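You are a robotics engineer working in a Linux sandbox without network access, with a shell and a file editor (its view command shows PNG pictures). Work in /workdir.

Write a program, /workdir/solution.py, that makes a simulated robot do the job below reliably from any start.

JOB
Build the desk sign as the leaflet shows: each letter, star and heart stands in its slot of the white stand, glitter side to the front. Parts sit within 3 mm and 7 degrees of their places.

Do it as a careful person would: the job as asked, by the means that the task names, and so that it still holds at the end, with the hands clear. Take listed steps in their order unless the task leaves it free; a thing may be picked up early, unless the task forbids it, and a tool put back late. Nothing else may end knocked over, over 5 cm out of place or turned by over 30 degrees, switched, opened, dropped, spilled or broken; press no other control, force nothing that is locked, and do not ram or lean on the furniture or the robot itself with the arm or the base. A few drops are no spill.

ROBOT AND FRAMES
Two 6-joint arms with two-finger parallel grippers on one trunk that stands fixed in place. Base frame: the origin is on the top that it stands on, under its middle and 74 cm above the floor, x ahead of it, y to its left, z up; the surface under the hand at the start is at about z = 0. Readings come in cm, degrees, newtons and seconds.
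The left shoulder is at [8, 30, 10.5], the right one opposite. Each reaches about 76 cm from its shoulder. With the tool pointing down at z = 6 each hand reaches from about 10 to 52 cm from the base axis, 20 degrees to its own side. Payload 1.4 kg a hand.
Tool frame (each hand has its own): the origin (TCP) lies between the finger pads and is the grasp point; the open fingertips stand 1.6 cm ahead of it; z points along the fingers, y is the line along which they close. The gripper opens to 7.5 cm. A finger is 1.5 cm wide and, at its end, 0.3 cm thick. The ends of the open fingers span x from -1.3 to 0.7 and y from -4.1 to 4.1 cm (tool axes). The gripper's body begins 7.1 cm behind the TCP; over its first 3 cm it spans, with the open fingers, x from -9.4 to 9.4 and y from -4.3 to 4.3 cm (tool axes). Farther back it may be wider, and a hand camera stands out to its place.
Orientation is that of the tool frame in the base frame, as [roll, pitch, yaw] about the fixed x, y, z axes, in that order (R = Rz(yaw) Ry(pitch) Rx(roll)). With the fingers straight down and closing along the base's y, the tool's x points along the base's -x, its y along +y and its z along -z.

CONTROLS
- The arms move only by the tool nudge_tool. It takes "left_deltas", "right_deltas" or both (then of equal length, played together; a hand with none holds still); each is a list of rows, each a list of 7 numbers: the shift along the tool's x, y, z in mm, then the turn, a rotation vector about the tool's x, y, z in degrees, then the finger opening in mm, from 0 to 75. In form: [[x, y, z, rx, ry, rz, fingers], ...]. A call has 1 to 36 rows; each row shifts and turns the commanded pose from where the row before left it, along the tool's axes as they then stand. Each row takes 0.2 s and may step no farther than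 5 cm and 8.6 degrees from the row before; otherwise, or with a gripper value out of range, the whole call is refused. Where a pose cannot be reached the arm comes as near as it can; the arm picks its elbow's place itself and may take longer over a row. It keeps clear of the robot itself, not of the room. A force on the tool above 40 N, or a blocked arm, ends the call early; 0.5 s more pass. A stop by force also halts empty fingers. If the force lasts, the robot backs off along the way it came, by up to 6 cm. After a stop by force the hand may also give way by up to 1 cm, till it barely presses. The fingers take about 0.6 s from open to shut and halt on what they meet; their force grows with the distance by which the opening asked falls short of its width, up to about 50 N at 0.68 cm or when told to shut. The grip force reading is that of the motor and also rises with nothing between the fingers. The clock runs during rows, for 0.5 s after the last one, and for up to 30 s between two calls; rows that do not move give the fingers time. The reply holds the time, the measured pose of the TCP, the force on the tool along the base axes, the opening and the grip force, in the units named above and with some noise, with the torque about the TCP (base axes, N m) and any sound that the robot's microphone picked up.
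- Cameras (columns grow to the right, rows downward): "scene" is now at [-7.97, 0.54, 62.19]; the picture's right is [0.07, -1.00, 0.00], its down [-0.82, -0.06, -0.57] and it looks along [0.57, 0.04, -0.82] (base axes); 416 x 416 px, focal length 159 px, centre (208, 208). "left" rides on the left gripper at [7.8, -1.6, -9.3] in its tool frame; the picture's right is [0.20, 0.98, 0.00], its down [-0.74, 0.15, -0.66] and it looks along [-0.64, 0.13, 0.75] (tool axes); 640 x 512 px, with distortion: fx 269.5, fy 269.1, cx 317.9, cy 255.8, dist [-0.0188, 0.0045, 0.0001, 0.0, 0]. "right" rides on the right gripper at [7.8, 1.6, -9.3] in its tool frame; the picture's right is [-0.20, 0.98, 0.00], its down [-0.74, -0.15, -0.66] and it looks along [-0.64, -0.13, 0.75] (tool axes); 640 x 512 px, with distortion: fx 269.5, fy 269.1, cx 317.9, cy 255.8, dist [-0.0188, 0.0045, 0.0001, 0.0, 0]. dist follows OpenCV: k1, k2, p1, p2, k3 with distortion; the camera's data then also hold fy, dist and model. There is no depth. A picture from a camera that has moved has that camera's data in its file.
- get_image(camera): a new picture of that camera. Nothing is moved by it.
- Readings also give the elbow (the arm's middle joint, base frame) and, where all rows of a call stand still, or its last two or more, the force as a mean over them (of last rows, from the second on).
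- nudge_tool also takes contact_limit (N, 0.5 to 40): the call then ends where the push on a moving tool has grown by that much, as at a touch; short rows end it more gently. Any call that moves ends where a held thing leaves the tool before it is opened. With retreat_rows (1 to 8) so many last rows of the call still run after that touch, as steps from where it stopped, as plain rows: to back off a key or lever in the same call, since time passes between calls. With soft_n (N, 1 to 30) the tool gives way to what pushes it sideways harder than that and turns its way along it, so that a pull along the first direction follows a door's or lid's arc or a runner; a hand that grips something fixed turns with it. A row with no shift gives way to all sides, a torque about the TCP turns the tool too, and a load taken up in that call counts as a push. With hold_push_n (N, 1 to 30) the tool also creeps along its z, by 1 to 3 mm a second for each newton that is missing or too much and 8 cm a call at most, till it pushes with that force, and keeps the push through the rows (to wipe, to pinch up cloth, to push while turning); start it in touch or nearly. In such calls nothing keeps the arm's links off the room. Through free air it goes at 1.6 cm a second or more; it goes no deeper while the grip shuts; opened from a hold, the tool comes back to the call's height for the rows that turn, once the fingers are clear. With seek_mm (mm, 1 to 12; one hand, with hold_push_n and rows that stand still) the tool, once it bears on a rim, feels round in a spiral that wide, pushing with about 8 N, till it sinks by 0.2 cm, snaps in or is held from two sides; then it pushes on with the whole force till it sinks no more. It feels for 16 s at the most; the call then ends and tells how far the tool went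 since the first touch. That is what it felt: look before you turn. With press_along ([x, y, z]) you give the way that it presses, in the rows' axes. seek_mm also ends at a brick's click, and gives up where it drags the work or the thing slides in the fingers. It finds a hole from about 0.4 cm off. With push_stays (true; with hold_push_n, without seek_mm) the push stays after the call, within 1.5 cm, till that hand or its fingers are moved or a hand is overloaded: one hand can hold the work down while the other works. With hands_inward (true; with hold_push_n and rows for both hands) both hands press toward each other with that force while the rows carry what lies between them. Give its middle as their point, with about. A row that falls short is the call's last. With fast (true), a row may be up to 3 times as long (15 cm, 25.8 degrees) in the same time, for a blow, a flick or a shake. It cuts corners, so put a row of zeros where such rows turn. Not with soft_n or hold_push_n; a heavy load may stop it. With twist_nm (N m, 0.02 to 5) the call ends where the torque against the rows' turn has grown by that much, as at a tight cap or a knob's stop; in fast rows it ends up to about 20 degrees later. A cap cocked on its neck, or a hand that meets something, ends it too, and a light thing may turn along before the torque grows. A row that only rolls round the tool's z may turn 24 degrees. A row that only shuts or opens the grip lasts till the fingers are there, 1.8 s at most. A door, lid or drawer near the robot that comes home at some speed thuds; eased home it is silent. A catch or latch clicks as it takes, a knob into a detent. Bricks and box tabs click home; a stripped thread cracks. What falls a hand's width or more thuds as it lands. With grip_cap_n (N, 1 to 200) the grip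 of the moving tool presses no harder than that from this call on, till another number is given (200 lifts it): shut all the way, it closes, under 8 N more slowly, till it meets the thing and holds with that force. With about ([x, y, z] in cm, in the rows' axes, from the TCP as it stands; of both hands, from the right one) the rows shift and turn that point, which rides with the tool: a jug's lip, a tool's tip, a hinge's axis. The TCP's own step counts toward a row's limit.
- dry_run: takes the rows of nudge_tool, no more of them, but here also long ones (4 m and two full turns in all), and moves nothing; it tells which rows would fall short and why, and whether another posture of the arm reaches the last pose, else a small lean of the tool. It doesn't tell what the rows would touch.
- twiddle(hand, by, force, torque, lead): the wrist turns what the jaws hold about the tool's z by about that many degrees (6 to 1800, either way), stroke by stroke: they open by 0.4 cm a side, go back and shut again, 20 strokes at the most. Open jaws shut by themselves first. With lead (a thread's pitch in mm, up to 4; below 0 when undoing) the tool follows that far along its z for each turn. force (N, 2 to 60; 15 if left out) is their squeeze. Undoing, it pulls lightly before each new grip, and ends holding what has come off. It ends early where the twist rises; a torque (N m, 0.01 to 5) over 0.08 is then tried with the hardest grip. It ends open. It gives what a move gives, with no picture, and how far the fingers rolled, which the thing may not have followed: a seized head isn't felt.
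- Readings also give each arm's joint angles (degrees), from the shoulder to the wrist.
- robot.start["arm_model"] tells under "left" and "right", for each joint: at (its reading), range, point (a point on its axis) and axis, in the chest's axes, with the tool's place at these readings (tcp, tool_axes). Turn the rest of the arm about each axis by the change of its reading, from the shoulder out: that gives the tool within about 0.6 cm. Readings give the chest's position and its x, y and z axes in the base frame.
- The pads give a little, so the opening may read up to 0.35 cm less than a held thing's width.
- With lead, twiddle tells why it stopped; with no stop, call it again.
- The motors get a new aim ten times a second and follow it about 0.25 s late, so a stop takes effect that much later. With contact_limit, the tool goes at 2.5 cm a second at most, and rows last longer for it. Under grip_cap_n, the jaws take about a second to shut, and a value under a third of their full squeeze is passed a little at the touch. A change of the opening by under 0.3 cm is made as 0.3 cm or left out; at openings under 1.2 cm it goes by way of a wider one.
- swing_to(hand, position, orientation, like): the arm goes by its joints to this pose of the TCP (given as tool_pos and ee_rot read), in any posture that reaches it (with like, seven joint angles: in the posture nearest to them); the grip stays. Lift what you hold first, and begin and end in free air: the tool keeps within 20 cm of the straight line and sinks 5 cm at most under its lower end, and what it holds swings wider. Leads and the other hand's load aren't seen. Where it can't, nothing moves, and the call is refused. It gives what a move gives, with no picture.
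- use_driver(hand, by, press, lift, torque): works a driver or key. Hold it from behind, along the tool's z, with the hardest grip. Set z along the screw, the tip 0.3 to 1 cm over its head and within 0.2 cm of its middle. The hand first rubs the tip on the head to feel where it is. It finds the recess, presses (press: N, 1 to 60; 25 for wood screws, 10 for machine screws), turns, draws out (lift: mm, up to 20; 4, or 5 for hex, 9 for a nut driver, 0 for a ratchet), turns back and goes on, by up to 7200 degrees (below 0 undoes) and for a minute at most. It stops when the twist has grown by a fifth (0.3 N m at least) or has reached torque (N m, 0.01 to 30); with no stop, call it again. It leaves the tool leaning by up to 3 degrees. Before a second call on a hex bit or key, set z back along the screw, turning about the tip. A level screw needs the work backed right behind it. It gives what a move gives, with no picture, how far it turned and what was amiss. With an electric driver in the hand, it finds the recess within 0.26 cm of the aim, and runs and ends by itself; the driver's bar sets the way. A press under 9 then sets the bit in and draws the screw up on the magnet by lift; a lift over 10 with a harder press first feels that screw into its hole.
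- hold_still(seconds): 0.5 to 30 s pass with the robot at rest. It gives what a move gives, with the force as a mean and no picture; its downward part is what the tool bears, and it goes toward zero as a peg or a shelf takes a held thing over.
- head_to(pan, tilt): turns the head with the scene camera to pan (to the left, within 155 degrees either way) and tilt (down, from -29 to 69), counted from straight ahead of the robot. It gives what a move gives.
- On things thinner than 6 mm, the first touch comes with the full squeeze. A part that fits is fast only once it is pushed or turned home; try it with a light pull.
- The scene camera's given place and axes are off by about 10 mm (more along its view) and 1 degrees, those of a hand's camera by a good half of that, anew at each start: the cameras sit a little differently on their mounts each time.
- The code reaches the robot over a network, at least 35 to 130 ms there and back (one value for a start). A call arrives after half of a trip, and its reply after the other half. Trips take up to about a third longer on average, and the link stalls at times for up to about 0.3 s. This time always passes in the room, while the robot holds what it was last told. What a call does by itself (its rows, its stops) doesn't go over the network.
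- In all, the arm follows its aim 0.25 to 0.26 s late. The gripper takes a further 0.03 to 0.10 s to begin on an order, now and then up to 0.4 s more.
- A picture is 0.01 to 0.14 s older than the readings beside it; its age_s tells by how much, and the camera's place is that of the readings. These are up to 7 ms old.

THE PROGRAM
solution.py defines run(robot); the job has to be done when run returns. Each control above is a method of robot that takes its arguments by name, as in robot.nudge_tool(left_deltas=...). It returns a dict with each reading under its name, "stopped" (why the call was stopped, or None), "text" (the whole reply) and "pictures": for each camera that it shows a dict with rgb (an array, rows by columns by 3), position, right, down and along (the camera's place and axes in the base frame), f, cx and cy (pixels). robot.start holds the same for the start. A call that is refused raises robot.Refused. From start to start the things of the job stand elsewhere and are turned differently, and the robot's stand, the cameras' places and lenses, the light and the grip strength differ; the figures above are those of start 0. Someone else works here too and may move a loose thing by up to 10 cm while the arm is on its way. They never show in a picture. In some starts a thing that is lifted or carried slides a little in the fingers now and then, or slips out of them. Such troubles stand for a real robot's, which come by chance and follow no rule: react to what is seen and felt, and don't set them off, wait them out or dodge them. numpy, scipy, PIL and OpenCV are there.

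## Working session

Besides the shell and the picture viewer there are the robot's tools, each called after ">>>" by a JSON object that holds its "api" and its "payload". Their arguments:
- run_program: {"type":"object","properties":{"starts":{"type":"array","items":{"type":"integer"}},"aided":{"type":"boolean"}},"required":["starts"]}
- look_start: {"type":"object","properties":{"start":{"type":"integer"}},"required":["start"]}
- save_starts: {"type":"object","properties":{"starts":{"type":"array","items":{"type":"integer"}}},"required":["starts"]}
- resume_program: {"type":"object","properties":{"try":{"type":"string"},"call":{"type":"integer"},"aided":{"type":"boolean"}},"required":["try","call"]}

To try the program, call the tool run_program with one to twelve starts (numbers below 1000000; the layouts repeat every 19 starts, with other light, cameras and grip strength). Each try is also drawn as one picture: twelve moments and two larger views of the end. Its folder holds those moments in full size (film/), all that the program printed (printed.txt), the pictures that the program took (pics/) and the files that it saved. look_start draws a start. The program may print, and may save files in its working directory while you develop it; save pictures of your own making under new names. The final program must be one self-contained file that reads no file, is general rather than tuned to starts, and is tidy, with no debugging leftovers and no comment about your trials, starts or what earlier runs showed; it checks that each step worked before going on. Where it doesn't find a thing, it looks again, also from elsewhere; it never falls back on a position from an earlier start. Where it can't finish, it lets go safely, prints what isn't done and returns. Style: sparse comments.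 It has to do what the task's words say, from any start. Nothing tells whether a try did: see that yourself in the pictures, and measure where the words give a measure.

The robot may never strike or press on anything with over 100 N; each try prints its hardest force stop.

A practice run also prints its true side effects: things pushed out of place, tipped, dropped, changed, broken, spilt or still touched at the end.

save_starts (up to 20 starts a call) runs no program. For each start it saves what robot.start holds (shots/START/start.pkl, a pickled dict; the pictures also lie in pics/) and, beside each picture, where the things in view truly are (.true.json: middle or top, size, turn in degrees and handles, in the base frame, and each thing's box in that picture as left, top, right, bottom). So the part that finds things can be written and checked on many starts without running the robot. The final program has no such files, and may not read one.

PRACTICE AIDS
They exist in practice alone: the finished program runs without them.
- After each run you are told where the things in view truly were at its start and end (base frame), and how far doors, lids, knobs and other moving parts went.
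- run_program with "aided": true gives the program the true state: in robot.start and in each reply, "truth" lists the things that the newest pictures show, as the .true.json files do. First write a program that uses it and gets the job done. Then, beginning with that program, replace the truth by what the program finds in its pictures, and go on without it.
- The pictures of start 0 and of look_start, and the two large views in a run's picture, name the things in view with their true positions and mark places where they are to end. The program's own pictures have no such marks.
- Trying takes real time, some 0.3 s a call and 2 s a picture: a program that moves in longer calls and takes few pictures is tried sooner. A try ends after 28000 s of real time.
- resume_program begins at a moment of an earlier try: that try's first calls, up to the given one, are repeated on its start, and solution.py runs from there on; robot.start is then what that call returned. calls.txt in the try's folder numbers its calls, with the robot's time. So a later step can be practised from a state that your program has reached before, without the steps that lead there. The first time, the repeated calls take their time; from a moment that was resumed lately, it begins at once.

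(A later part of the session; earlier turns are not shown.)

```bash
cd /workdir && cat src/e_hand.py src/f_world.py
```

```text
# ---------------------------------------------------------------- the arms

class Trouble(Exception):
    """A step did not work, and things have to be looked at anew."""


def read_pose(reply, hand):
    return pose(reply[hand + "_tool_pos"], Rotation.from_euler("xyz", reply[hand + "_ee_rot"], degrees=True).as_matrix())


class Hand:
    ROW = np.array([0.1, 0.1, 0.1, DEG, DEG, DEG])
    FRICTION = np.array([0.2, 0.3, 0.45, 0.5, 0.45, 0.33]) * DEG

    def __init__(self, robot, model, name):
        self.robot, self.name = robot, name
        self.part, self.unsure, self.lags = None, False, []
        self.kinematics, self.gripper = Kinematics(robot.start, name), Gripper(name)
        self.command = read_pose(robot.start, name)
        self.opening = self.width = min(robot.start[name + "_width"], 7.5)
        self.mount = inv(self.command) @ View(robot.start["pictures"][name]).read
        self.joints = Joints(model, self.kinematics, self.commanded())
        self.tool = Link(model, self.joints, pose(), spread(0.15, 0.3))
        self.camera = Link(model, self.tool, self.mount, spread((0.45, 0.45, 0.7), 0.45))

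    def commanded(self):
        return self.kinematics.solve(self.command)[0]

    def note(self, read):
        self.joints.read = self.kinematics.solve(read)[0]

    def solve(self, T):
        """The angles to read when the tool is truly at T, and how far they stay from their limits."""
        q, spare = self.kinematics.solve(inv(self.joints.mount()) @ T @ inv(self.tool.T))
        q = q - self.joints.offsets()
        return q, min(spare + 4 * DEG, self.kinematics.solve(self.kinematics.forward(q))[1])

    def forward(self, q):
        return self.joints.mount() @ self.kinematics.forward(q + self.joints.offsets()) @ self.tool.T

    def skeleton(self, q):
        """The tool's true pose, and spheres along the upper arm (4), the forearm and the wrist."""
        T, points, _ = self.kinematics.chain(q + self.joints.offsets())
        mount = self.joints.mount()
        _, shoulder, elbow, knuckle, wrist, _ = apply(mount, points)
        S = np.vstack([np.c_[np.linspace(shoulder, elbow, 6)[2:], (4, 4, 4.5, 5.5)],
                       np.c_[np.linspace(elbow, knuckle, 6)[1:], (7, 5.5, 5, 4.5, 4.5)], np.r_[wrist, 4.2]])
        return mount @ T @ self.tool.T, S

    def pieces(self):
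        """Convex pieces that hold the hand and the arm, in the base frame."""
        T, S = self.skeleton(self.joints.read)
        S = np.vstack([np.r_[self.kinematics.base - (0, 0, 6), 4.5], S])
        arm = [np.vstack([corners(s[:3], 0.8 * s[3]) for s in pair]) for pair in zip(S, S[1:])]
        return [apply(T, P) for P in self.gripper.pieces(max(self.width, 0))], arm

    def play(self, path, opening=None, **options):
        """Runs through the postures, one a row. Tells why the motion was stopped, if it was."""
        self.opening = self.opening if opening is None else opening
        stopped = None
        path = [q for a, b in zip([self.commanded(), *path], path) for q in self.line(a, b, 4.5)]
        for first in range(0, len(path), 36):
            rows, chunk = [], path[first:first + 36]
            travel = np.abs(np.diff([self.commanded(), *chunk], axis=0)).sum(0)
            for q in chunk:
                row = np.round(step_of(inv(self.command) @ self.kinematics.forward(q)) / self.ROW, 1)
                self.command = self.command @ step(row * self.ROW)
                rows.append([*map(float, row), round(10.0 * self.opening, 1)])
            self.reply = self.robot.nudge_tool(**{self.name + "_deltas": rows}, **options)
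            read, stopped = read_pose(self.reply, self.name), self.reply["stopped"]
            self.note(read)
            self.joints.fade(travel)
            self.width = self.reply[self.name + "_width"]
            if stopped:
                self.take_stock()
                break
        return stopped

    def take_stock(self):
        """After a stop the commanded pose is unknown, so it is set to where the hand stands."""
        at = {key: self.reply[f"{self.name}_{key}"] for key in ("tool_pos", "ee_rot", "joint angles")}
        self.command = read_pose(self.reply, self.name)
        with contextlib.suppress(self.robot.Refused):
            self.reply = self.robot.swing_to(hand=self.name, position=at["tool_pos"], orientation=at["ee_rot"],
                                             like=at["joint angles"])
            self.note(read_pose(self.reply, self.name))

    def line(self, a, b, pace):
        """Postures from a to b with at most pace cm between them at the tool."""
        shift = step_of(inv(self.kinematics.forward(a)) @ self.kinematics.forward(b))
        angle = max(np.linalg.norm(shift[3:]), np.abs(b - a).max())
        rows = max(np.linalg.norm(shift[:3]) / pace, 15 * angle / pace, angle / (7.5 * DEG))
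        return list(np.linspace(a, b, int(rows) + 2)[1:])

    def move(self, path, opening=None):
        stopped = self.play([*path, path[-1]], opening)
        if stopped:
            raise Trouble(f"the {self.name} hand was stopped: {stopped}")

    def set_fingers(self, opening):
        self.move([self.commanded()] * 3, opening)

    def rise(self, height, pace=0.5):
        return [self.kinematics.solve(lifted(self.command, h))[0]
                for h in np.linspace(0, height, int(np.ceil(abs(height) / pace)) + 1)[1:]]

    def approach(self, q, height=1.2):
        """A way into a posture that is the same each time, so that friction and play are too."""
        T = self.kinematics.forward(q)
        high, low = (self.kinematics.solve(lifted(T, h))[0] for h in (height, height / 2))
        _, points, axes = self.kinematics.chain(q)
        swing, tilt = (np.cross(axes[k], T[:3, 3] - points[k]) for k in (0, 4))
        aside = np.array([1, 0, 0, 0, np.clip(-swing @ tilt / (tilt @ tilt), -1.8, 1.8), 1.5]) * DEG
        path = self.line(self.commanded(), high + aside, 0.6)
        path += [high + aside, *np.linspace(high + aside, low, 4)[1:], *np.linspace(low, q, 5)[1:]]
        return path, -self.FRICTION * np.clip((q - high - aside) / (0.5 * DEG), -1, 1)


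# ---------------------------------------------------------------- the scene

SIGN = ("red star", "V", "O", "T", "E", "blue star", "U", "S", "A", "heart")  # in the order of STAND_SLOTS
STEPS = (("V", "O", "T", "E"), ("red star", "blue star"), ("U", "S", "A"), ("heart",))
ABOUT_FACE = planar(0, 0, 0, np.pi)
ANY_PART = ((0, 0, 2.9), (2.25, THICKNESS / 2, 2.9))
PLAY_IN_SLOT = spread((0.06, 0.06, 0.01), (0.3, 0.3, 1.5))


class Thing(Link):
    """A body with boxes (centre, half size) to keep clear of."""

    def __init__(self, model, name, solid, boxes, slots=()):
        super().__init__(model, None, pose(), np.zeros(6))
        self.name, self.solid, self.boxes, self.found, self.astray = name, solid, boxes, False, False
        self.spots = [Spot(self, pose((x, y, z - SLOT_DEPTH))) for x, y, z in slots]


class Spot:
    """A slot; its pose is that of a part seated in it."""

    def __init__(self, thing, T):
        self.thing, self.T, self.part, self.unseen = thing, T, None, False

    def seat(self, flipped):
        return self.T @ ABOUT_FACE if flipped else self.T

    def pose(self, flipped=False):
        return self.thing.pose() @ self.seat(flipped)


class Part(Thing):
    def __init__(self, model, name):
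        solid = make_part(name)
        low, high = solid.edges[:, 0].min(0), solid.edges[:, 0].max(0)
        super().__init__(model, name, solid, [((low + high) / 2, (high - low) / 2)])
        self.spot, self.flipped = None, False

    def enter(self, spot, flipped, sigma=PLAY_IN_SLOT):
        self.leave()
        self.spot, spot.part, self.flipped, self.found = spot, self, flipped, True
        self.place(spot.thing, spot.seat(flipped), sigma)

    def leave(self):
        if self.spot:
            self.spot.part = None
        self.spot = None


def missing(support):
    return support.due > 12 and support.share < 0.4


class World:
    def __init__(self, robot):
        self.robot, self.model = robot, Model()
        model = self.model
        self.hands = [Hand(robot, model, name) for name in HANDS]
        self.head = Link(model, None, pose(), np.zeros(6))
        self.head_camera = Link(model, self.head, pose(), spread((0.8, 0.8, 1.3), 0.8))
        w, d, h = np.array(STAND_SIZE) / 2
        beyond = [((0, 38, 10), (25, 19.5, 18)), ((0, 60, 50), (100, 20, 60)), ((81, 0, 50), (20, 100, 60))]
        self.board = Thing(model, "board", make_board(), beyond)
        self.stand = Thing(model, "stand", make_stand(), [((0, d / 2, h), (w, d / 2, h)),
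                                                          ((0, -d / 2, STEP_TOP / 2), (w, d / 2, STEP_TOP / 2))], STAND_SLOTS)
        half = np.array(HOLDER_SIZE) / 2
        self.holders = [Thing(model, "holder", make_holder(), [(half * (0, 0, 1), half)], HOLDER_SLOTS) for _ in range(2)]
        self.parts = {name: Part(model, name) for name in SIGN}
        self.carriers = [self.stand, *self.holders]
        self.things = [*self.carriers, self.board, *self.parts.values()]
        self.spots = [spot for thing in self.things for spot in thing.spots]
        for hand in self.hands:
            self.calibrate(hand, View(robot.start["pictures"][hand.name]))

    def calibrate(self, hand, view):
        """Finds how the camera sits on its hand from the open fingers."""
        edges = {hand.tool: hand.gripper.outline(hand.width)}
        saved = self.model.save()
        guess = self.model.lock(view, hand.camera, edges)
        if self.model.fit(view, hand.camera, lambda: edges, guess)[hand.tool].share > 0.7:
            return True
        self.model.restore(saved)
        return False

    def picture(self, eye):
        """A new picture from a hand, or from the head if eye is None."""
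        name = eye.name if eye else "scene"
        view = View(self.robot.get_image(camera=name)["pictures"][name])
        if eye:
            eye.note(view.read @ inv(eye.mount))
        else:
            self.head.T = view.read
        view.eye, view.camera = eye, eye.camera if eye else self.head_camera
        return view

    def mask(self, view):
        view.T, view.blocked = view.camera.pose(), np.zeros_like(view.blocked)
        back = inv(view.T)
        for hand in self.hands:
            fingers, arm = hand.pieces()
            block(view, [apply(back, P) for P in (fingers if hand is view.eye else fingers + arm)], 3)
        block(view, [apply(back @ spot.pose(), corners((0, 0, 3.5), (2.1, 0.7, 2.3)))
                     for spot in self.spots if spot.unseen], 1)

    def edges(self, view, skipped=(), border=3):
        self.mask(view)
        things, back = [thing for thing in self.things if thing.found], inv(view.T)
        found = view.edges([(thing.solid, back @ thing.pose()) for thing in things], border)
        return {thing: e for thing, e in zip(things, found) if len(e[0]) > 2 and thing not in skipped}

    def groups(self, edges):
        """Joins the edges of seated parts to those of the thing that they stand in; the richest come first."""
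        groups = {}
        for thing, (P, D, contrast) in edges.items():
            head, T = (thing.parent, thing.T) if getattr(thing, "spot", None) else (thing, pose())
            groups.setdefault(head, []).append((apply(T, P), D @ T[:3, :3].T, contrast))
        groups = {head: [np.vstack(e) for e in zip(*members)] for head, members in groups.items()}
        return dict(sorted(((h, e) for h, e in groups.items() if len(e[0]) > 15), key=lambda g: -len(g[1][0])))

    def take_in(self, view):
        """Brings the model up to date with a picture. Things that aren't where they were due are left out."""
        model, saved, skipped = self.model, self.model.save(), {}
        guess = model.lock(view, view.camera, self.groups(self.edges(view, border=-10)))
        for _ in range(3):
            model.restore(saved)
            supports = model.fit(view, view.camera, lambda: self.edges(view, skipped), guess)
            gone = {thing: support for thing, support in supports.items() if missing(support)}
            if not gone:
                break
            skipped.update(gone)
        else:
            model.restore(saved)
        view.T = view.camera.pose()
        view.supports = collections.defaultdict(lambda: Support(0, 0), {**supports, **skipped})
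        return view

    def see(self, eye):
        view = self.take_in(self.picture(eye))
        for thing in self.carriers:
            thing.astray |= missing(view.supports[thing])
        return view

    def find(self, view, thing):
        """Looks for the board, the stand or a holder all over the picture."""
        self.mask(view)
        maps, allowed = materials(view), np.ones(GROUND.shape[:2], bool)

        def beyond(other, size):
            return (np.abs(apply(inv(other.pose()), np.dstack([GROUND, GROUND[..., 0] * 0]))[..., :2]) - np.divide(size, 2)).max(2)
        if thing is self.board:
            mat = from_above(view, maps[MAT], BOARD_TOP)
            score, T = best_rectangle(3 * mat, 1 - mat, BOARD_SIZE, allowed)
        else:
            allowed = beyond(self.board, BOARD_SIZE) < 0
            for other in self.holders:
                if other.found and not other.astray and other is not thing:
                    allowed &= beyond(other, HOLDER_SIZE[:2]) > 3
            if thing is self.stand:
                stone = from_above(view, maps[STONE], 4.5)
                score, T = best_rectangle(stone, 1 - stone, (33, 11.5), allowed)
            else:
                score, T = best_rectangle(from_above(view, maps[WOOD], 2), from_above(view, maps[MAT], 2), (20, 14), allowed)
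        if score < 1.1:
            return False
        was_found, saved, trials = thing.found, self.model.save(), []
        thing.found = True
        sigma = spread((1.5, 1.5, 0.1), (0.7, 0.7, 4)) if thing is self.stand else spread((1.5, 1.5, 0), (0, 0, 3))
        choices = [T, T @ ABOUT_FACE]
        if was_found:
            choices = [max(choices, key=lambda choice: choice[:3, 0] @ thing.T[:3, 0])]
        for turned in choices[:1 if thing is self.board else 2]:
            self.model.restore(saved)
            thing.place(None, turned, sigma)
            support = self.take_in(view).supports[thing]
            trials.append((support.share + self.darkness(view, thing), support, self.model.save()))
        _, support, best = max(trials, key=lambda trial: trial[0])
        good = support.due > 12 and support.share > 0.45
        self.model.restore(best if good else saved)
        thing.found, thing.astray = good or was_found, thing.astray and not good
        return good

    def darkness(self, view, thing):
        """Slots look dark, whether filled or not."""
        if not thing.spots:
            return 0
        P = np.vstack([apply(spot.pose(), [(x, 0, SLOT_DEPTH) for x in (-0.6, 0, 0.6)]) for spot in thing.spots])
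        P = apply(inv(view.T), P)
        u = view.pixels(P)
        seen = pick(view.draw([(thing.solid, inv(view.T) @ thing.pose())])[1], u) * (P[:, 2] - 0.8) < 1
        return 1 - pick(view.tones[..., 0], u[seen]).mean() / 150 if seen.any() else 0

    def misfits(self, view, spot):
        """How badly each part, facing either way, would explain the picture at a slot."""
        back, costs = inv(view.T), np.zeros((len(SIGN), 2))
        u = view.pixels(apply(back @ spot.pose(), corners((0, 0, 3.6), (2.4, 0.8, 2.4))))
        if not view.inside(u).all():
            return None
        zone = cv2.fillConvexPoly(np.zeros_like(view.blocked), cv2.convexHull(np.int32(u)), 1)
        if view.blocked[zone > 0].mean() > 0.1:
            return None
        rows, columns = np.nonzero(zone & (view.blocked == 0))
        light = np.percentile(view.tones[rows, columns, 0], 90)
        dark = np.clip(1.5 - 2 * view.tones[..., 0] / light, 0, 1)
        usual = COLOURS @ TONES
        usual = usual[:, 1:] / (15 + usual[:, :1])
        odd = np.minimum(np.linalg.norm(view.hues[:, :, None] - usual[SIDE:].astype(np.float32), axis=3) / 0.5, 1)
        table = np.dstack([dark] * SIDE + [1 - dark[..., None] * (1 - 0.8 * odd)])
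        table[..., SIDE] *= 0.6
        for (k, name), flipped in itertools.product(enumerate(SIGN), (0, 1)):
            labels = view.draw([(self.parts[name].solid, back @ spot.pose(flipped))])[0][rows, columns]
            costs[k, flipped] = min(table[rows + i, columns + j, labels].mean() for i in (-1, 0, 1) for j in (-1, 0, 1))
        return costs
```

```bash
cd /workdir && cat src/g_plan.py
```

```text
# ---------------------------------------------------------------- planning

REST = np.array([0, -40, 112, 45, 0, 0]) * DEG
LEAN_COSTS = {20: 0, 25: 0.03, 15: 0.05, 30: 0.1, 10: 0.15, 35: 0.2, 5: 0.3, 40: 0.35, 0: 0.45, -10: 0.7, -20: 0.9, -30: 1.2}
GRIP_HEIGHT = 3.7
CRUISE = 12.5  # clears the finished sign


def grasp(side, lean):
    """The tool's pose on a part; its camera looks along the part's x for side 0, the other way for 1."""
    T = tool_at((0, 0, 0), side * np.pi, lean * DEG)
    return pose((0, 0, GRIP_HEIGHT) - T[:3, :3] @ (-0.4, 0, 0.25)) @ T


class Space:
    """What a hand has to keep clear of just now."""

    def __init__(self, world, hand, width=None, ignored=(), alone=False):
        self.hand = hand
        boxes = [(pose((0, 0, BOARD_TOP - 5)), (200, 200, 5)), (pose((0, 0, 30)), (3.5, 3.5, 40))]
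        boxes += [(thing.pose() @ pose(centre), half) for thing in world.things
                  if thing.found and thing is not hand.part and thing not in ignored for centre, half in thing.boxes]
        boxes += [(spot.pose() @ pose(ANY_PART[0]), ANY_PART[1]) for spot in world.spots if spot.unseen]
        self.back, self.halves = np.array([inv(T) for T, _ in boxes]), np.array([half for _, half in boxes])
        self.own = hand.gripper.spheres(round(max(hand.width, hand.opening) if width is None else width, 1))
        if hand.part and hand.part not in ignored:
            centre, half = hand.part.boxes[0]
            grid = np.array(list(itertools.product(np.linspace(-1, 1, 5), (-1, 1), np.linspace(-1, 1, 6))))
            self.own = np.vstack([self.own, np.c_[apply(hand.part.T, centre + grid * half), np.zeros(len(grid))]])
        other, = (h for h in world.hands if h is not hand)
        T, arm = other.skeleton(REST if alone else other.joints.read)
        S = other.gripper.spheres(round(other.width, 1))
        self.others = np.vstack([arm, moved_spheres(T, np.vstack([S[:25], S[25::7] + (0, 0, 0, 0.8)]))])
        self.others[:, 3] += 1
        self.feet = np.array([(*h.kinematics.base, 6.5) for h in world.hands])

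    def box_gaps(self, P):
        d = np.abs(P @ self.back[:, :3, :3].transpose(0, 2, 1) + self.back[:, None, :3, 3]) - self.halves[:, None]
        return (np.linalg.norm(np.maximum(d, 0), axis=2) + np.minimum(d.max(2), 0)).min(0)

    def gap(self, q):
        T, arm = self.hand.skeleton(q)
        own = moved_spheres(T, self.own)
        S = np.vstack([own, arm])
        return min((self.box_gaps(S[:, :3]) - S[:, 3]).min(), sphere_gap(S, self.others),
                   sphere_gap(own, np.vstack([self.feet, arm[:3]])))

    def lowest(self, q):
        own = moved_spheres(self.hand.forward(q), self.own)
        return (own[:, 2] - own[:, 3]).min()

    def sees(self, camera, target):
        P = np.linspace(camera, target, 25)
        P = P[np.linalg.norm(P - target, axis=1) > 3.5]
        return self.box_gaps(P).min() > 0.3 and sphere_gap(np.c_[P, np.zeros(len(P))], self.others) > -1

    def raised(self, q, height):
        """The posture with the fingertips that much higher, tilted only as far as need be."""
        k = self.hand.kinematics
        T, _, axes = k.chain(q)
        for tilt in range(0, 70, 4):
            higher, spare = k.solve(pose(T[:3, 3] + (0, 0, height), turn(-tilt * DEG * axes[1]) @ T[:3, :3]))
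            if spare > 3 * DEG:
                return higher
        return q

    def follow(self, postures):
        """Rows along straight legs in joint space, slow near things; None if they come too near."""
        ends = [(self.hand.forward(q)[:3, 3], self.gap(q)) for q in (postures[0], postures[-1])]
        path, gap = [], ends[0][1]
        for a, b in zip(postures, postures[1:]):
            fine, i = [a, *self.hand.line(a, b, 0.25)], 0
            while i < len(fine) - 1:
                i = min(i + int(np.clip(gap * 3, 2, 12)), len(fine) - 1)
                gap, at = self.gap(fine[i]), self.hand.forward(fine[i])[:3, 3]
                if gap < min(2, *(max(g - 0.25, 0.8 * g) - 0.1 + 0.12 * max(0, np.linalg.norm(at - p) - 4) for p, g in ends)):
                    return None
                if not self.hand.kinematics.reaches(fine[i]):
                    return None
                path.append(fine[i])
        return path

    def path(self, goal):
        start, rng = self.hand.commanded(), np.random.default_rng(0)
        heights = (0, 3, 6, 9, 13)
        ups = [{h: self.raised(q, h) if h else q for h in heights} for q in (start, goal)]
        far = np.linalg.norm((self.hand.forward(goal) - self.hand.forward(start))[:2, 3]) > 7
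        costs = [{h: h + 3 * far * max(0, CRUISE - self.lowest(q)) for h, q in up.items()} for up in ups]
        pairs = sorted(itertools.product(heights, heights), key=lambda pair: costs[0][pair[0]] + costs[1][pair[1]])
        span = self.hand.kinematics.span
        for attempt in range(400):
            h0, h1 = pairs[attempt % len(pairs)]
            out, down = [ups[0][h] for h in heights if h <= h0], [ups[1][h] for h in heights[::-1] if h <= h1]
            between = []
            if attempt >= len(pairs):
                share = rng.uniform(0, 1, 6) * (1, 0, 0, 0, 1, 1) + rng.uniform(0, 1) * np.array([0, 1, 1, 1, 0, 0])
                via = out[-1] + share * (down[0] - out[-1])
                via += (rng.normal(size=6) * (12, 10, 10, 12, 12, 12) - (0, 12, 0, 0, 0, 0)) * DEG
                between = [np.clip(via, span[:, 0] + 5 * DEG, span[:, 1] - 5 * DEG)]
            path = self.follow(out + between + down)
            if path:
                return path
        return None


def sphere_gap(A, B):
    squares = np.sum(A[:, :3] ** 2, 1)[:, None] + np.sum(B[:, :3] ** 2, 1) - 2 * A[:, :3] @ B[:, :3].T
    return (np.sqrt(np.maximum(squares, 0)) - A[:, 3:] - B[:, 3]).min()


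def viewpoints(world, hands, target, azimuth=None, elevation=45, distance=24):
    """Hands and paths that bring a camera to look at a point, the best first. Only the line of azimuth counts."""
    options = []
    for hand, a, e, d in itertools.product(hands, np.arange(0, 360, 15), (25, 35, 45, 55, 65), (16, 20, 24, 29, 35, 43)):
        ray = turn((0, 0, a * DEG)) @ (np.cos(e * DEG), 0, -np.sin(e * DEG))
        T = tool_at(target - d * ray, a * DEG, (68 - e) * DEG) @ pose(-hand.camera.T[:3, 3])
        q, spare = hand.solve(T)
        if spare > 5 * DEG:
            aside = 0 if azimuth is None else 3 * np.sin(a * DEG - azimuth) ** 2
            cost = aside + abs(e - elevation) / 25 + 3 * abs(np.log(d / distance)) + 0.1 * np.abs(q - hand.commanded()).sum()
            options.append((cost, hand, q, target - d * ray))
    for _, hand, q, camera in sorted(options, key=lambda option: option[0]):
        yield hand, q, camera


class Router:
    """Finds the grips, and the slots to regrip in, by which a part can get to its place."""

    def __init__(self, world, part, setbacks):
        self.world, self.part, self.setbacks = world, part, setbacks
        self.spaces = {hand: Space(world, hand, 2.2, [part], alone=True) for hand in world.hands}
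        self.goal = world.stand.spots[SIGN.index(part.name)]
        self.free = [spot for spot in world.spots if spot.thing.found and not spot.unseen and spot.part in (None, part)]
        self.grips = list(itertools.product(world.hands, (0, 1), LEAN_COSTS))
        self.costs = {}

    def cost_at(self, hand, T):
        q, spare = hand.solve(T)
        spare = min(spare, hand.solve(lifted(T, 3))[1]) / DEG if spare > 0 else 0
        gap = self.spaces[hand].gap(q) if spare > 3 else 0
        return 0.15 * max(0, 9 - spare) + 2 * max(0, 0.8 - gap) if gap > 0.25 else np.inf

    def cost(self, spot, flipped, grip):
        hand, side, lean = grip
        key = spot, hand, side ^ flipped, lean
        if key not in self.costs:
            self.costs[key] = self.cost_at(hand, spot.pose() @ grasp(side ^ flipped, lean))
        return self.costs[key]

    def onward(self, state, depth):
        """The cost of the best way on from a (spot, flipped) with that many moves at most, and its first grip."""
        if state == (self.goal, 0):
            return 0, None
        if (state, depth) not in self.costs:
            best = np.inf, None
            stops = [(self.goal, 0)] if depth == 1 else list(itertools.product(self.free, (0, 1)))
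            for grip in self.grips if depth else ():
                first = 1 + LEAN_COSTS[grip[2]] + self.cost(*state, grip) + self.setback(state, grip)
                for stop in stops if first < best[0] else ():
                    if stop != state and first + self.cost(*stop, grip) < best[0]:
                        total = first + self.cost(*stop, grip) + self.detour(stop) + self.onward(stop, depth - 1)[0]
                        best = min(best, (total, grip), key=lambda option: option[0])
            self.costs[state, depth] = best
        return self.costs[state, depth]

    def setback(self, state, grip):
        """Grips like those that have led to trouble are less welcome."""
        return sum(0.3 * np.exp(-abs(grip[2] - other[2]) / 10) for *where, other in self.setbacks
                   if where == [self.part, state] and other[:2] == grip[:2])

    def detour(self, stop):
        return 0.4 if stop[0].thing is self.world.stand and stop != (self.goal, 0) else 0

    def first_grip(self):
        for depth in (1, 2, 3):
            cost, grip = self.onward((self.part.spot, self.part.flipped), depth)
            if cost < depth + 1.2 or (grip and depth == 3):
                return grip
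        return None

    def next_stop(self, hand):
        """Where a hand should put the part that it holds."""
        options = []
        for stop in itertools.product(self.free, (0, 1)):
            cost = self.cost_at(hand, stop[0].pose(stop[1]) @ inv(self.part.T))
            if cost < np.inf:
                options.append((cost + self.detour(stop), stop))
        for depth in (0, 1, 2):
            ranked = [(cost + self.onward(stop, depth)[0], stop) for cost, stop in options]
            cost, stop = min(ranked, key=lambda option: option[0], default=(np.inf, None))
            if cost < np.inf and (cost < depth + 1.6 or depth == 2):
                return stop
        return None
```

```bash
cd /workdir && cat src/h_job.py; cat dev/hook.py
```

```text
# ---------------------------------------------------------------- the job

class Job:
    def __init__(self, robot):
        self.robot, self.world = robot, World(robot)
        self.hands, self.setbacks = self.world.hands, []

    def travel(self, hand, q, opening=None):
        width = None if opening is None else max(opening, hand.width)
        path = Space(self.world, hand, width).path(q)
        if not path:
            raise Trouble(f"no free path for the {hand.name} hand")
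        hand.move(path, opening)

    def rest(self, hand):
        if np.abs(hand.commanded() - REST).max() > 5 * DEG:
            self.travel(hand, REST)

    def make_room(self, hand):
        for other in self.hands:
            if other is not hand:
                self.rest(other)

    def withdraw(self):
        """Takes both hands straight up and out of the head camera's way."""
        for hand in sorted(self.hands, key=lambda h: h.part is not None):
            if not hand.part and hand.opening < 2.2:
                hand.set_fingers(2.2)
            space, start = Space(self.world, hand), hand.commanded()
            height = CRUISE + 2 - space.lowest(start)
            if height > 0:
                ups = [start, *(space.raised(start, h) for h in np.linspace(0, height, 6)[1:])]
                hand.move([q for a, b in zip(ups, ups[1:]) for q in hand.line(a, b, 0.8)])
            self.rest(hand)

    def look_at(self, target, hands=None, **wishes):
        """Takes a picture of a point with a hand's camera, if one can get there."""
        spaces = {hand: Space(self.world, hand, alone=hands is None) for hand in self.hands}
        for hand, q, camera in viewpoints(self.world, hands or [h for h in self.hands if not h.part], target, **wishes):
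            if spaces[hand].lowest(q) > CRUISE - 3 and spaces[hand].gap(q) > 3 and spaces[hand].sees(camera, target):
                if hands is None:
                    self.make_room(hand)
                self.travel(hand, q)
                return self.world.see(hand)
        return None

    def face(self, thing, aside=0, distance=26):
        return self.look_at(apply(thing.pose(), (0, 0, thing.spots[0].T[2, 3] + 2)), distance=distance,
                            azimuth=yaw_of(thing.pose()) + (90 + aside) * DEG)

    def survey(self):
        """Finds the board, the stand and the holders, or checks that they are still in their places."""
        world = self.world
        self.withdraw()
        view = world.picture(None)
        if all(thing.found for thing in world.carriers):
            for thing in world.carriers:
                thing.doubt(spread((0.3, 0.3, 0), (0, 0, 1)))
            supports = world.take_in(view).supports
            for thing in world.carriers:
                thing.astray |= supports[thing].share < 0.55
        wanted = [thing for thing in (world.board, *world.carriers) if thing.astray or not thing.found]
        for thing in wanted:
            if not thing.found:
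                for spot in thing.spots:
                    spot.unseen = thing is not world.stand
            if not world.find(view, thing):
                raise Trouble(f"the {thing.name} was not found")
        if any(spot.unseen for spot in world.spots):
            self.identify()
        else:
            for thing in wanted:
                self.face(thing)

    def identify(self):
        world = self.world
        spots = [spot for spot in world.spots if spot.unseen]
        costs = {spot: [] for spot in spots}
        for holder in world.holders:
            for distance, aside in ((35, 0), (24, 0)):
                view = self.face(holder, aside, distance)
            for spot in spots:
                spot.unseen = False
            world.mask(view)
            for spot in spots:
                spot.unseen = True
            for spot in holder.spots:
                costs[spot].append(world.misfits(view, spot))
        table = np.array([np.mean(costs[spot], 0) for spot in spots])
        for i, k in zip(*linear_sum_assignment(table.min(2))):
            spots[i].unseen = False
            world.parts[SIGN[k]].enter(spots[i], int(table[i, k].argmin()))
        self.table = table

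    def come_over(self, hand, target, check, opening=None):
        """Goes to target(), after a look from a safe height."""
        self.make_room(hand)
        space, q = Space(self.world, hand), hand.solve(target())[0]
        if space.lowest(q) < CRUISE - 1.5:
            self.travel(hand, space.raised(q, CRUISE - space.lowest(q)), opening)
            check()
        self.travel(hand, hand.solve(target())[0], opening)
        check()

    def settle(self, hand, target, point, tolerance, tries):
        """Brings the tool to target() until a point of it lies within tolerance of its place."""
        for attempt in range(tries):
            q, spare = hand.solve(target())
            if spare < 1 * DEG:
                raise Trouble(f"the {hand.name} hand can't reach")
            aim = q - (np.mean(hand.lags[-3:], 0) if hand.lags else hand.approach(q)[1])
            hand.move(hand.approach(aim)[0])
            hand.lags.append(hand.joints.read - aim)
            miss = inv(target()) @ hand.tool.pose()
            shift, across = target()[:3, :3] @ (apply(miss, point) - point), target()[:3, 1]
            shift = np.array([shift @ np.cross(across, (0, 0, 1)), shift @ across, shift[2]])
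            if (np.abs(shift) < np.multiply(tolerance, 1 + attempt / 4)).all():
                return

    def pick(self, part, hand, side, lean):
        world, grip, holder = self.world, grasp(side, lean), part.spot.thing

        def check():
            view = world.see(hand)
            if missing(view.supports[part]) or holder.astray:
                raise Trouble(f"the {part.name} isn't where it was")

        def above(height):
            return lifted(part.pose() @ grip, height)
        opening = next((w for w in (3.4, 2.8) if Space(world, hand, w, [part], True).gap(hand.solve(above(0))[0]) > 0.6), 2.2)
        self.come_over(hand, lambda: above(5), check, opening)
        hand.lags = []
        self.settle(hand, lambda: above(4.2), np.zeros(3), (0.25, 0.12, 0.6), 3)
        hand.move(hand.rise(above(0)[2, 3] - hand.tool.pose()[2, 3], 0.6))
        check()
        hand.set_fingers(0)
        if not 0.7 < hand.width < 1.5:
            raise Trouble(f"the {part.name} wasn't gripped")
        holder.doubt(spread((0.05, 0.05, 0), (0, 0, 0.3)))
        part.doubt(spread((0.03, 0.05, 0.01), (1.5, 0.5, 1.5)))
        part.hand_to(hand.tool)
        self.align(part)
        world.see(hand)
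        part.leave()
        hand.part = part
        hand.move(hand.rise(2.6, 0.3))
        holder.doubt(spread((0.08, 0.08, 0), (0, 0, 0.5)))
        part.doubt(spread((0.02, 0.02, 0.02), (0.7, 0.4, 0.3)), (0, 0, GRIP_HEIGHT))
        self.check_grip(hand)

    def align(self, part):
        """A gripped part lies flat between the fingers."""
        normal = np.array([0, np.sign(part.T[1, 1]), 0])
        R = turn(np.cross(part.T[:3, 1], normal)) @ part.T[:3, :3]
        part.expect(pose(part.T[:3, 3] * (1, 0, 1), R), spread((10, 0.04, 10), (0.5, 100, 0.4)))

    def check_grip(self, hand):
        if hand.width < 0.6:
            raise Trouble(f"the {hand.part.name} was dropped")
        hand.part.doubt(spread((0.01, 0.005, 0.01), (0.1, 0.15, 0.05)), (0, 0, GRIP_HEIGHT))
        support = self.world.see(hand).supports[hand.part]
        hand.unsure |= support.due > 5 and support.share < 0.4

    def inspect(self, hand):
        """Has the other hand's camera see how a part sits in the fingers."""
        part, others = hand.part, [h for h in self.hands if h is not hand]
        part.doubt(spread((0.4, 0.02, 0.4), (0.5, 8, 0.5)), (0, 0, GRIP_HEIGHT))
        for aside in (0, 30, -30):
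            view = self.look_at(apply(part.pose(), (0, 0, 1)), others, elevation=25, distance=20,
                                azimuth=yaw_of(part.pose()) + (90 + aside) * DEG)
            if view and view.supports[part].due > 12 and view.supports[part].share > 0.55:
                break
        hand.unsure = False
        self.world.see(hand)
        self.make_room(hand)

    def place(self, hand, spot, flipped):
        world, part, bias = self.world, hand.part, np.zeros(3)

        def above(height):
            return lifted(spot.pose() @ pose(bias) @ inv(spot.T) @ spot.seat(flipped) @ inv(part.T), height)

        def check():
            spot.thing.doubt(spread((0.02, 0.02, 0.003), (0.01, 0.01, 0.06)))
            self.check_grip(hand)
            if spot.thing.astray:
                raise Trouble(f"the {spot.thing.name} isn't where it was")

        def foot():
            return (inv(spot.pose()) @ part.pose())[:3, 3]
        self.come_over(hand, lambda: above(SLOT_DEPTH + 2), check)
        hand.lags = []
        for attempt in range(8):
            if hand.unsure or attempt in (3, 6):
                self.inspect(hand)
                bias[:] = 0
                self.travel(hand, hand.solve(above(SLOT_DEPTH + 2))[0])
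                check()
            self.settle(hand, lambda: above(SLOT_DEPTH + 0.5), part.T[:3, 3], (0.05, 0.05, 0.3), 4)
            hand.move(hand.rise(SLOT_DEPTH - 0.8 - foot()[2], 0.15))
            bias[:2] -= 0.5 * np.clip(foot()[:2], -0.15, 0.15)
            for _ in range(2):
                if 0.2 < foot()[2] < SLOT_DEPTH - 0.17:
                    hand.move(hand.rise(-foot()[2] - 0.2, 0.2))
            if foot()[2] < 0.45:
                break
            hand.move(hand.rise(SLOT_DEPTH + 2 - foot()[2], 0.3))
            spot.thing.doubt(spread((0.08, 0.08, 0), (0, 0, 0.3)))
            part.doubt(spread((0.03, 0.02, 0.03), (0.4, 0.8, 0.1)), (0, 0, GRIP_HEIGHT))
            check()
        else:
            raise Trouble(f"the {part.name} didn't go into its slot")
        hand.set_fingers(2.2)
        hand.part = None
        part.enter(spot, flipped, spread((0.06, 0.06, 0.05), (0.7, 0.7, 2)))
        spot.thing.doubt(spread((0.08, 0.08, 0), (0, 0, 0.3)))
        space, start = Space(world, hand), hand.commanded()
        hand.move(hand.rise(2.5, 0.4) + hand.line(space.raised(start, 2.5), space.raised(start, 5), 0.6))
        if missing(world.see(hand).supports[part]):
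            raise Trouble(f"the {part.name} isn't in its slot")

    def advance(self, part):
        """Takes a part one move nearer to its place."""
        router = Router(self.world, part, self.setbacks)
        hand = next((h for h in self.hands if h.part is part), None)
        if hand:
            stop = router.next_stop(hand)
            if not stop:
                raise Trouble(f"no slot is in reach for the {part.name}")
            return self.place(hand, *stop)
        grip = router.first_grip()
        if not grip:
            raise Trouble(f"no way was found to bring the {part.name} to its slot")
        self.setbacks.append((part, (part.spot, part.flipped), grip))
        self.pick(part, *grip)

    def is_done(self, part):
        return part.spot is self.world.stand.spots[SIGN.index(part.name)] and not part.flipped

    def build(self):
        world, troubles, fresh = self.world, 0, False
        order = [world.parts[name] for names in STEPS for name in names]
        while troubles < 6:
            try:
                if not fresh or any(thing.astray for thing in world.carriers):
                    self.survey()
                    fresh = True
                part = next((part for part in order if not self.is_done(part)), None)
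                if not part:
                    return self.withdraw()
                self.advance(part)
            except Trouble as trouble:
                print(f"Looking again: {trouble}.")
                troubles, fresh = troubles + 1, False
                for hand in self.hands:
                    if hand.part and hand.width < 0.6:
                        self.withdraw()
                        world.picture(None)
                        self.face(world.stand)
                        return


def run(robot):
    Job(robot).build()


# ================= development hooks
import pickle, time, traceback, builtins
np.set_printoptions(linewidth=200, suppress=True, precision=2)
_N = [0, 0]
_T0 = time.time()
_C = collections.Counter()
_LOG = []
def _log(*a):
    _LOG.append('[%d] ' % _N[1] + ' '.join(map(str, a)))
    open('log.txt', 'a').write(_LOG[-1] + '\n')
def print(*a):
    _log('PRINT', *a); builtins.print('[%d]' % _N[1], *a)
def _wrap(cls, name, before=None, after=None):
    f = getattr(cls, name)
    def g(self, *a, **k):
        if before: before(self, *a, **k)
        r = f(self, *a, **k)
        if after: after(self, r, *a, **k)
        return r
    setattr(cls, name, g)
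def _sd(v): return np.r_[v[:3] * 10, v[3:] / DEG]
def _state(w):
    return dict(model=w.model.save(), parents=[None if l.parent is None else w.model.links.index(l.parent) for l in w.model.links],
                found=[t.found for t in w.things], unseen=[s.unseen for s in w.spots], astray=[t.astray for t in w.things],
                parts={n: (None if p.spot is None else w.spots.index(p.spot), p.flipped) for n, p in w.parts.items()},
                hands=[(h.joints.read.copy(), h.width, h.opening, h.part and h.part.name, h.command.copy()) for h in w.hands])
def _truth(w, view):
    things = getattr(view, 'truth', None)
    if not things: return ''
    things = things['things'] if isinstance(things, dict) else things
    for o in things:
        _TR[o['name'] + (str(o['centre'][1] > 0) if 'holder' in o['name'] else '')] = o
    txt = ''
    st = _TR.get('sign stand')
    for h in w.hands:
        if h.part and st:
            key = {'red star': 'star', 'blue star': 'star', 'heart': 'heart'}.get(h.part.name, h.part.name.lower() + ' letter')
            S = planar(*st['centre'][:2], .8, st['yaw'] * DEG) @ inv(w.stand.pose())
            c = apply(S @ h.part.pose(), h.part.boxes[0][0])
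            cand = [o for o in things if o['name'].endswith(' ' + key)]
            if cand:
                o = min(cand, key=lambda o: np.linalg.norm(o['centre'] - c))
                txt += ' true %s tilt %s/%.0f' % ((S @ h.part.pose())[:3, :3].T @ (o['centre'] - c) * 10, o['tilt'], np.arccos(min(1, (S @ h.part.pose())[2, 2])) / DEG)
    return txt
_TR = {}
def _before_take(w, view): w._pre = _state(w)
def _after_take(w, r, view):
    if not hasattr(view, 'number'): return
    pickle.dump(dict(pre=w._pre, post=_state(w), pic=view.raw, eye=view.eye and view.eye.name, truth=view.truth), open('v%03d.pkl' % view.number, 'wb'))
    txt = ' '.join('%s%s:%d/%.2f' % ('!' if missing(s) else '', t.name[:3], s.due, s.share) for t, s in view.supports.items() if s.due > 4 and (missing(s) or not isinstance(t, Part) or t.parent in [h.tool for h in w.hands]))
    for h in w.hands:
        for p in w.parts.values():
            if p.parent is h.tool and p.found:
                txt += ' | grip d %s sd %s' % (_sd(step_of(inv(w._pre['model'][0][w.model.links.index(p)]) @ p.T))[[0, 1, 2, 4]], _sd(p.sigma())[[0, 2, 4]])
    _log('  v%03d' % view.number, view.eye.name if view.eye else 'scene', txt, _truth(w, view))
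def _after_pic(w, view, eye):
    view.number = _N[0]; _N[0] += 1; view.raw = w.robot.last_picture; view.truth = w.robot.last_truth
    pickle.dump(dict(pre=_state(w), post=_state(w), pic=view.raw, eye=view.eye and view.eye.name, truth=view.truth), open('v%03d.pkl' % view.number, 'wb'))
_wrap(World, 'take_in', _before_take, _after_take)
_wrap(World, 'picture', None, _after_pic)
def _spot(w, s): return s and w.spots.index(s)
_wrap(Job, 'pick', lambda j, p, h, side, lean: (_C.update(['pick']), _log('PICK', p.name, h.name, side, lean, 'from', _spot(j.world, p.spot), 't=%d' % (time.time() - _T0))))
_wrap(Job, 'place', lambda j, h, s, f: (setattr(j.world, '_spot', (s, f)), _log('PLACE', h.part.name, _spot(j.world, s), f)), lambda j, r, h, s, f: (setattr(j.world, '_spot', None), _log('  seated', _sd(step_of(inv(s.seat(f)) @ s.part.T)))))
_wrap(Job, 'settle', None, lambda j, r, h, *a: (_C.update(['land'] if h.part else []), _log('  settled')))
_wrap(Job, 'inspect', lambda j, h: (_C.update(['inspect']), _log('INSPECT', h.unsure)))
_wrap(Job, 'survey', lambda j: (_C.update(['survey']), _log('SURVEY', [t.astray for t in j.world.carriers])))
_wrap(Job, 'identify', None, lambda j, r: _log('identified', [(p.name, _spot(j.world, p.spot), p.flipped) for p in j.world.parts.values()], '\n', getattr(j, 'table', np.zeros(10)).reshape(10, -1)))
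def _after_play(h, stopped, path, *a, **k):
    w = _W[0]; r = h.reply; txt = ''
    if h.part and getattr(w, '_spot', None):
        e = _sd(step_of(inv(w._spot[0].pose(w._spot[1])) @ h.part.pose()))
        if e[2] < 24: _log('    foot', e, 'cmd-read', (h.command[:3, 3] - read_pose(r, h.name)[:3, 3]) * 10, 'F', r[h.name + '_wrist_force'], 'w', h.width)
    off = np.abs(h.joints.read - h.commanded()).max() / DEG
    if stopped or off > 2.5 or 'short' in r['text'] or 'ound' in r['text']: _log('    !!', stopped, (h.joints.read - h.commanded()) / DEG, [l for l in r['text'].split('\n') if not l.startswith(('left', 'right', 'chest', 'head', 'clock'))])
_wrap(Hand, 'play', None, _after_play)
_W = []
_wrap(World, '__init__', lambda w, robot: _W.append(w))
class _Robot:
    def __init__(s, r): s._r = r; s.start = r.start; s.Refused = r.Refused
    def __getattr__(s, n):
        def f(**k):
            r = getattr(s._r, n)(**k); _N[1] += 1
            if n == 'get_image': s.last_picture = dict(r['pictures'][k['camera']]); s.last_truth = r.get('truth')
            if r.get('stopped') or 'ound' in r.get('text', ''): _log('    reply', n, r['stopped'], [l for l in r['text'].split('\n') if not l.startswith(('left', 'right', 'chest', 'head'))])
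            return r
        return f
_run = run
def run(robot):
    pickle.dump({k: v for k, v in robot.start.items()}, open('start.pkl', 'wb'))
    try: _run(_Robot(robot))
    except Exception: print(traceback.format_exc()[-700:])
    print('real', round(time.time() - _T0), 'cpu', round(time.process_time()), dict(_C))
```

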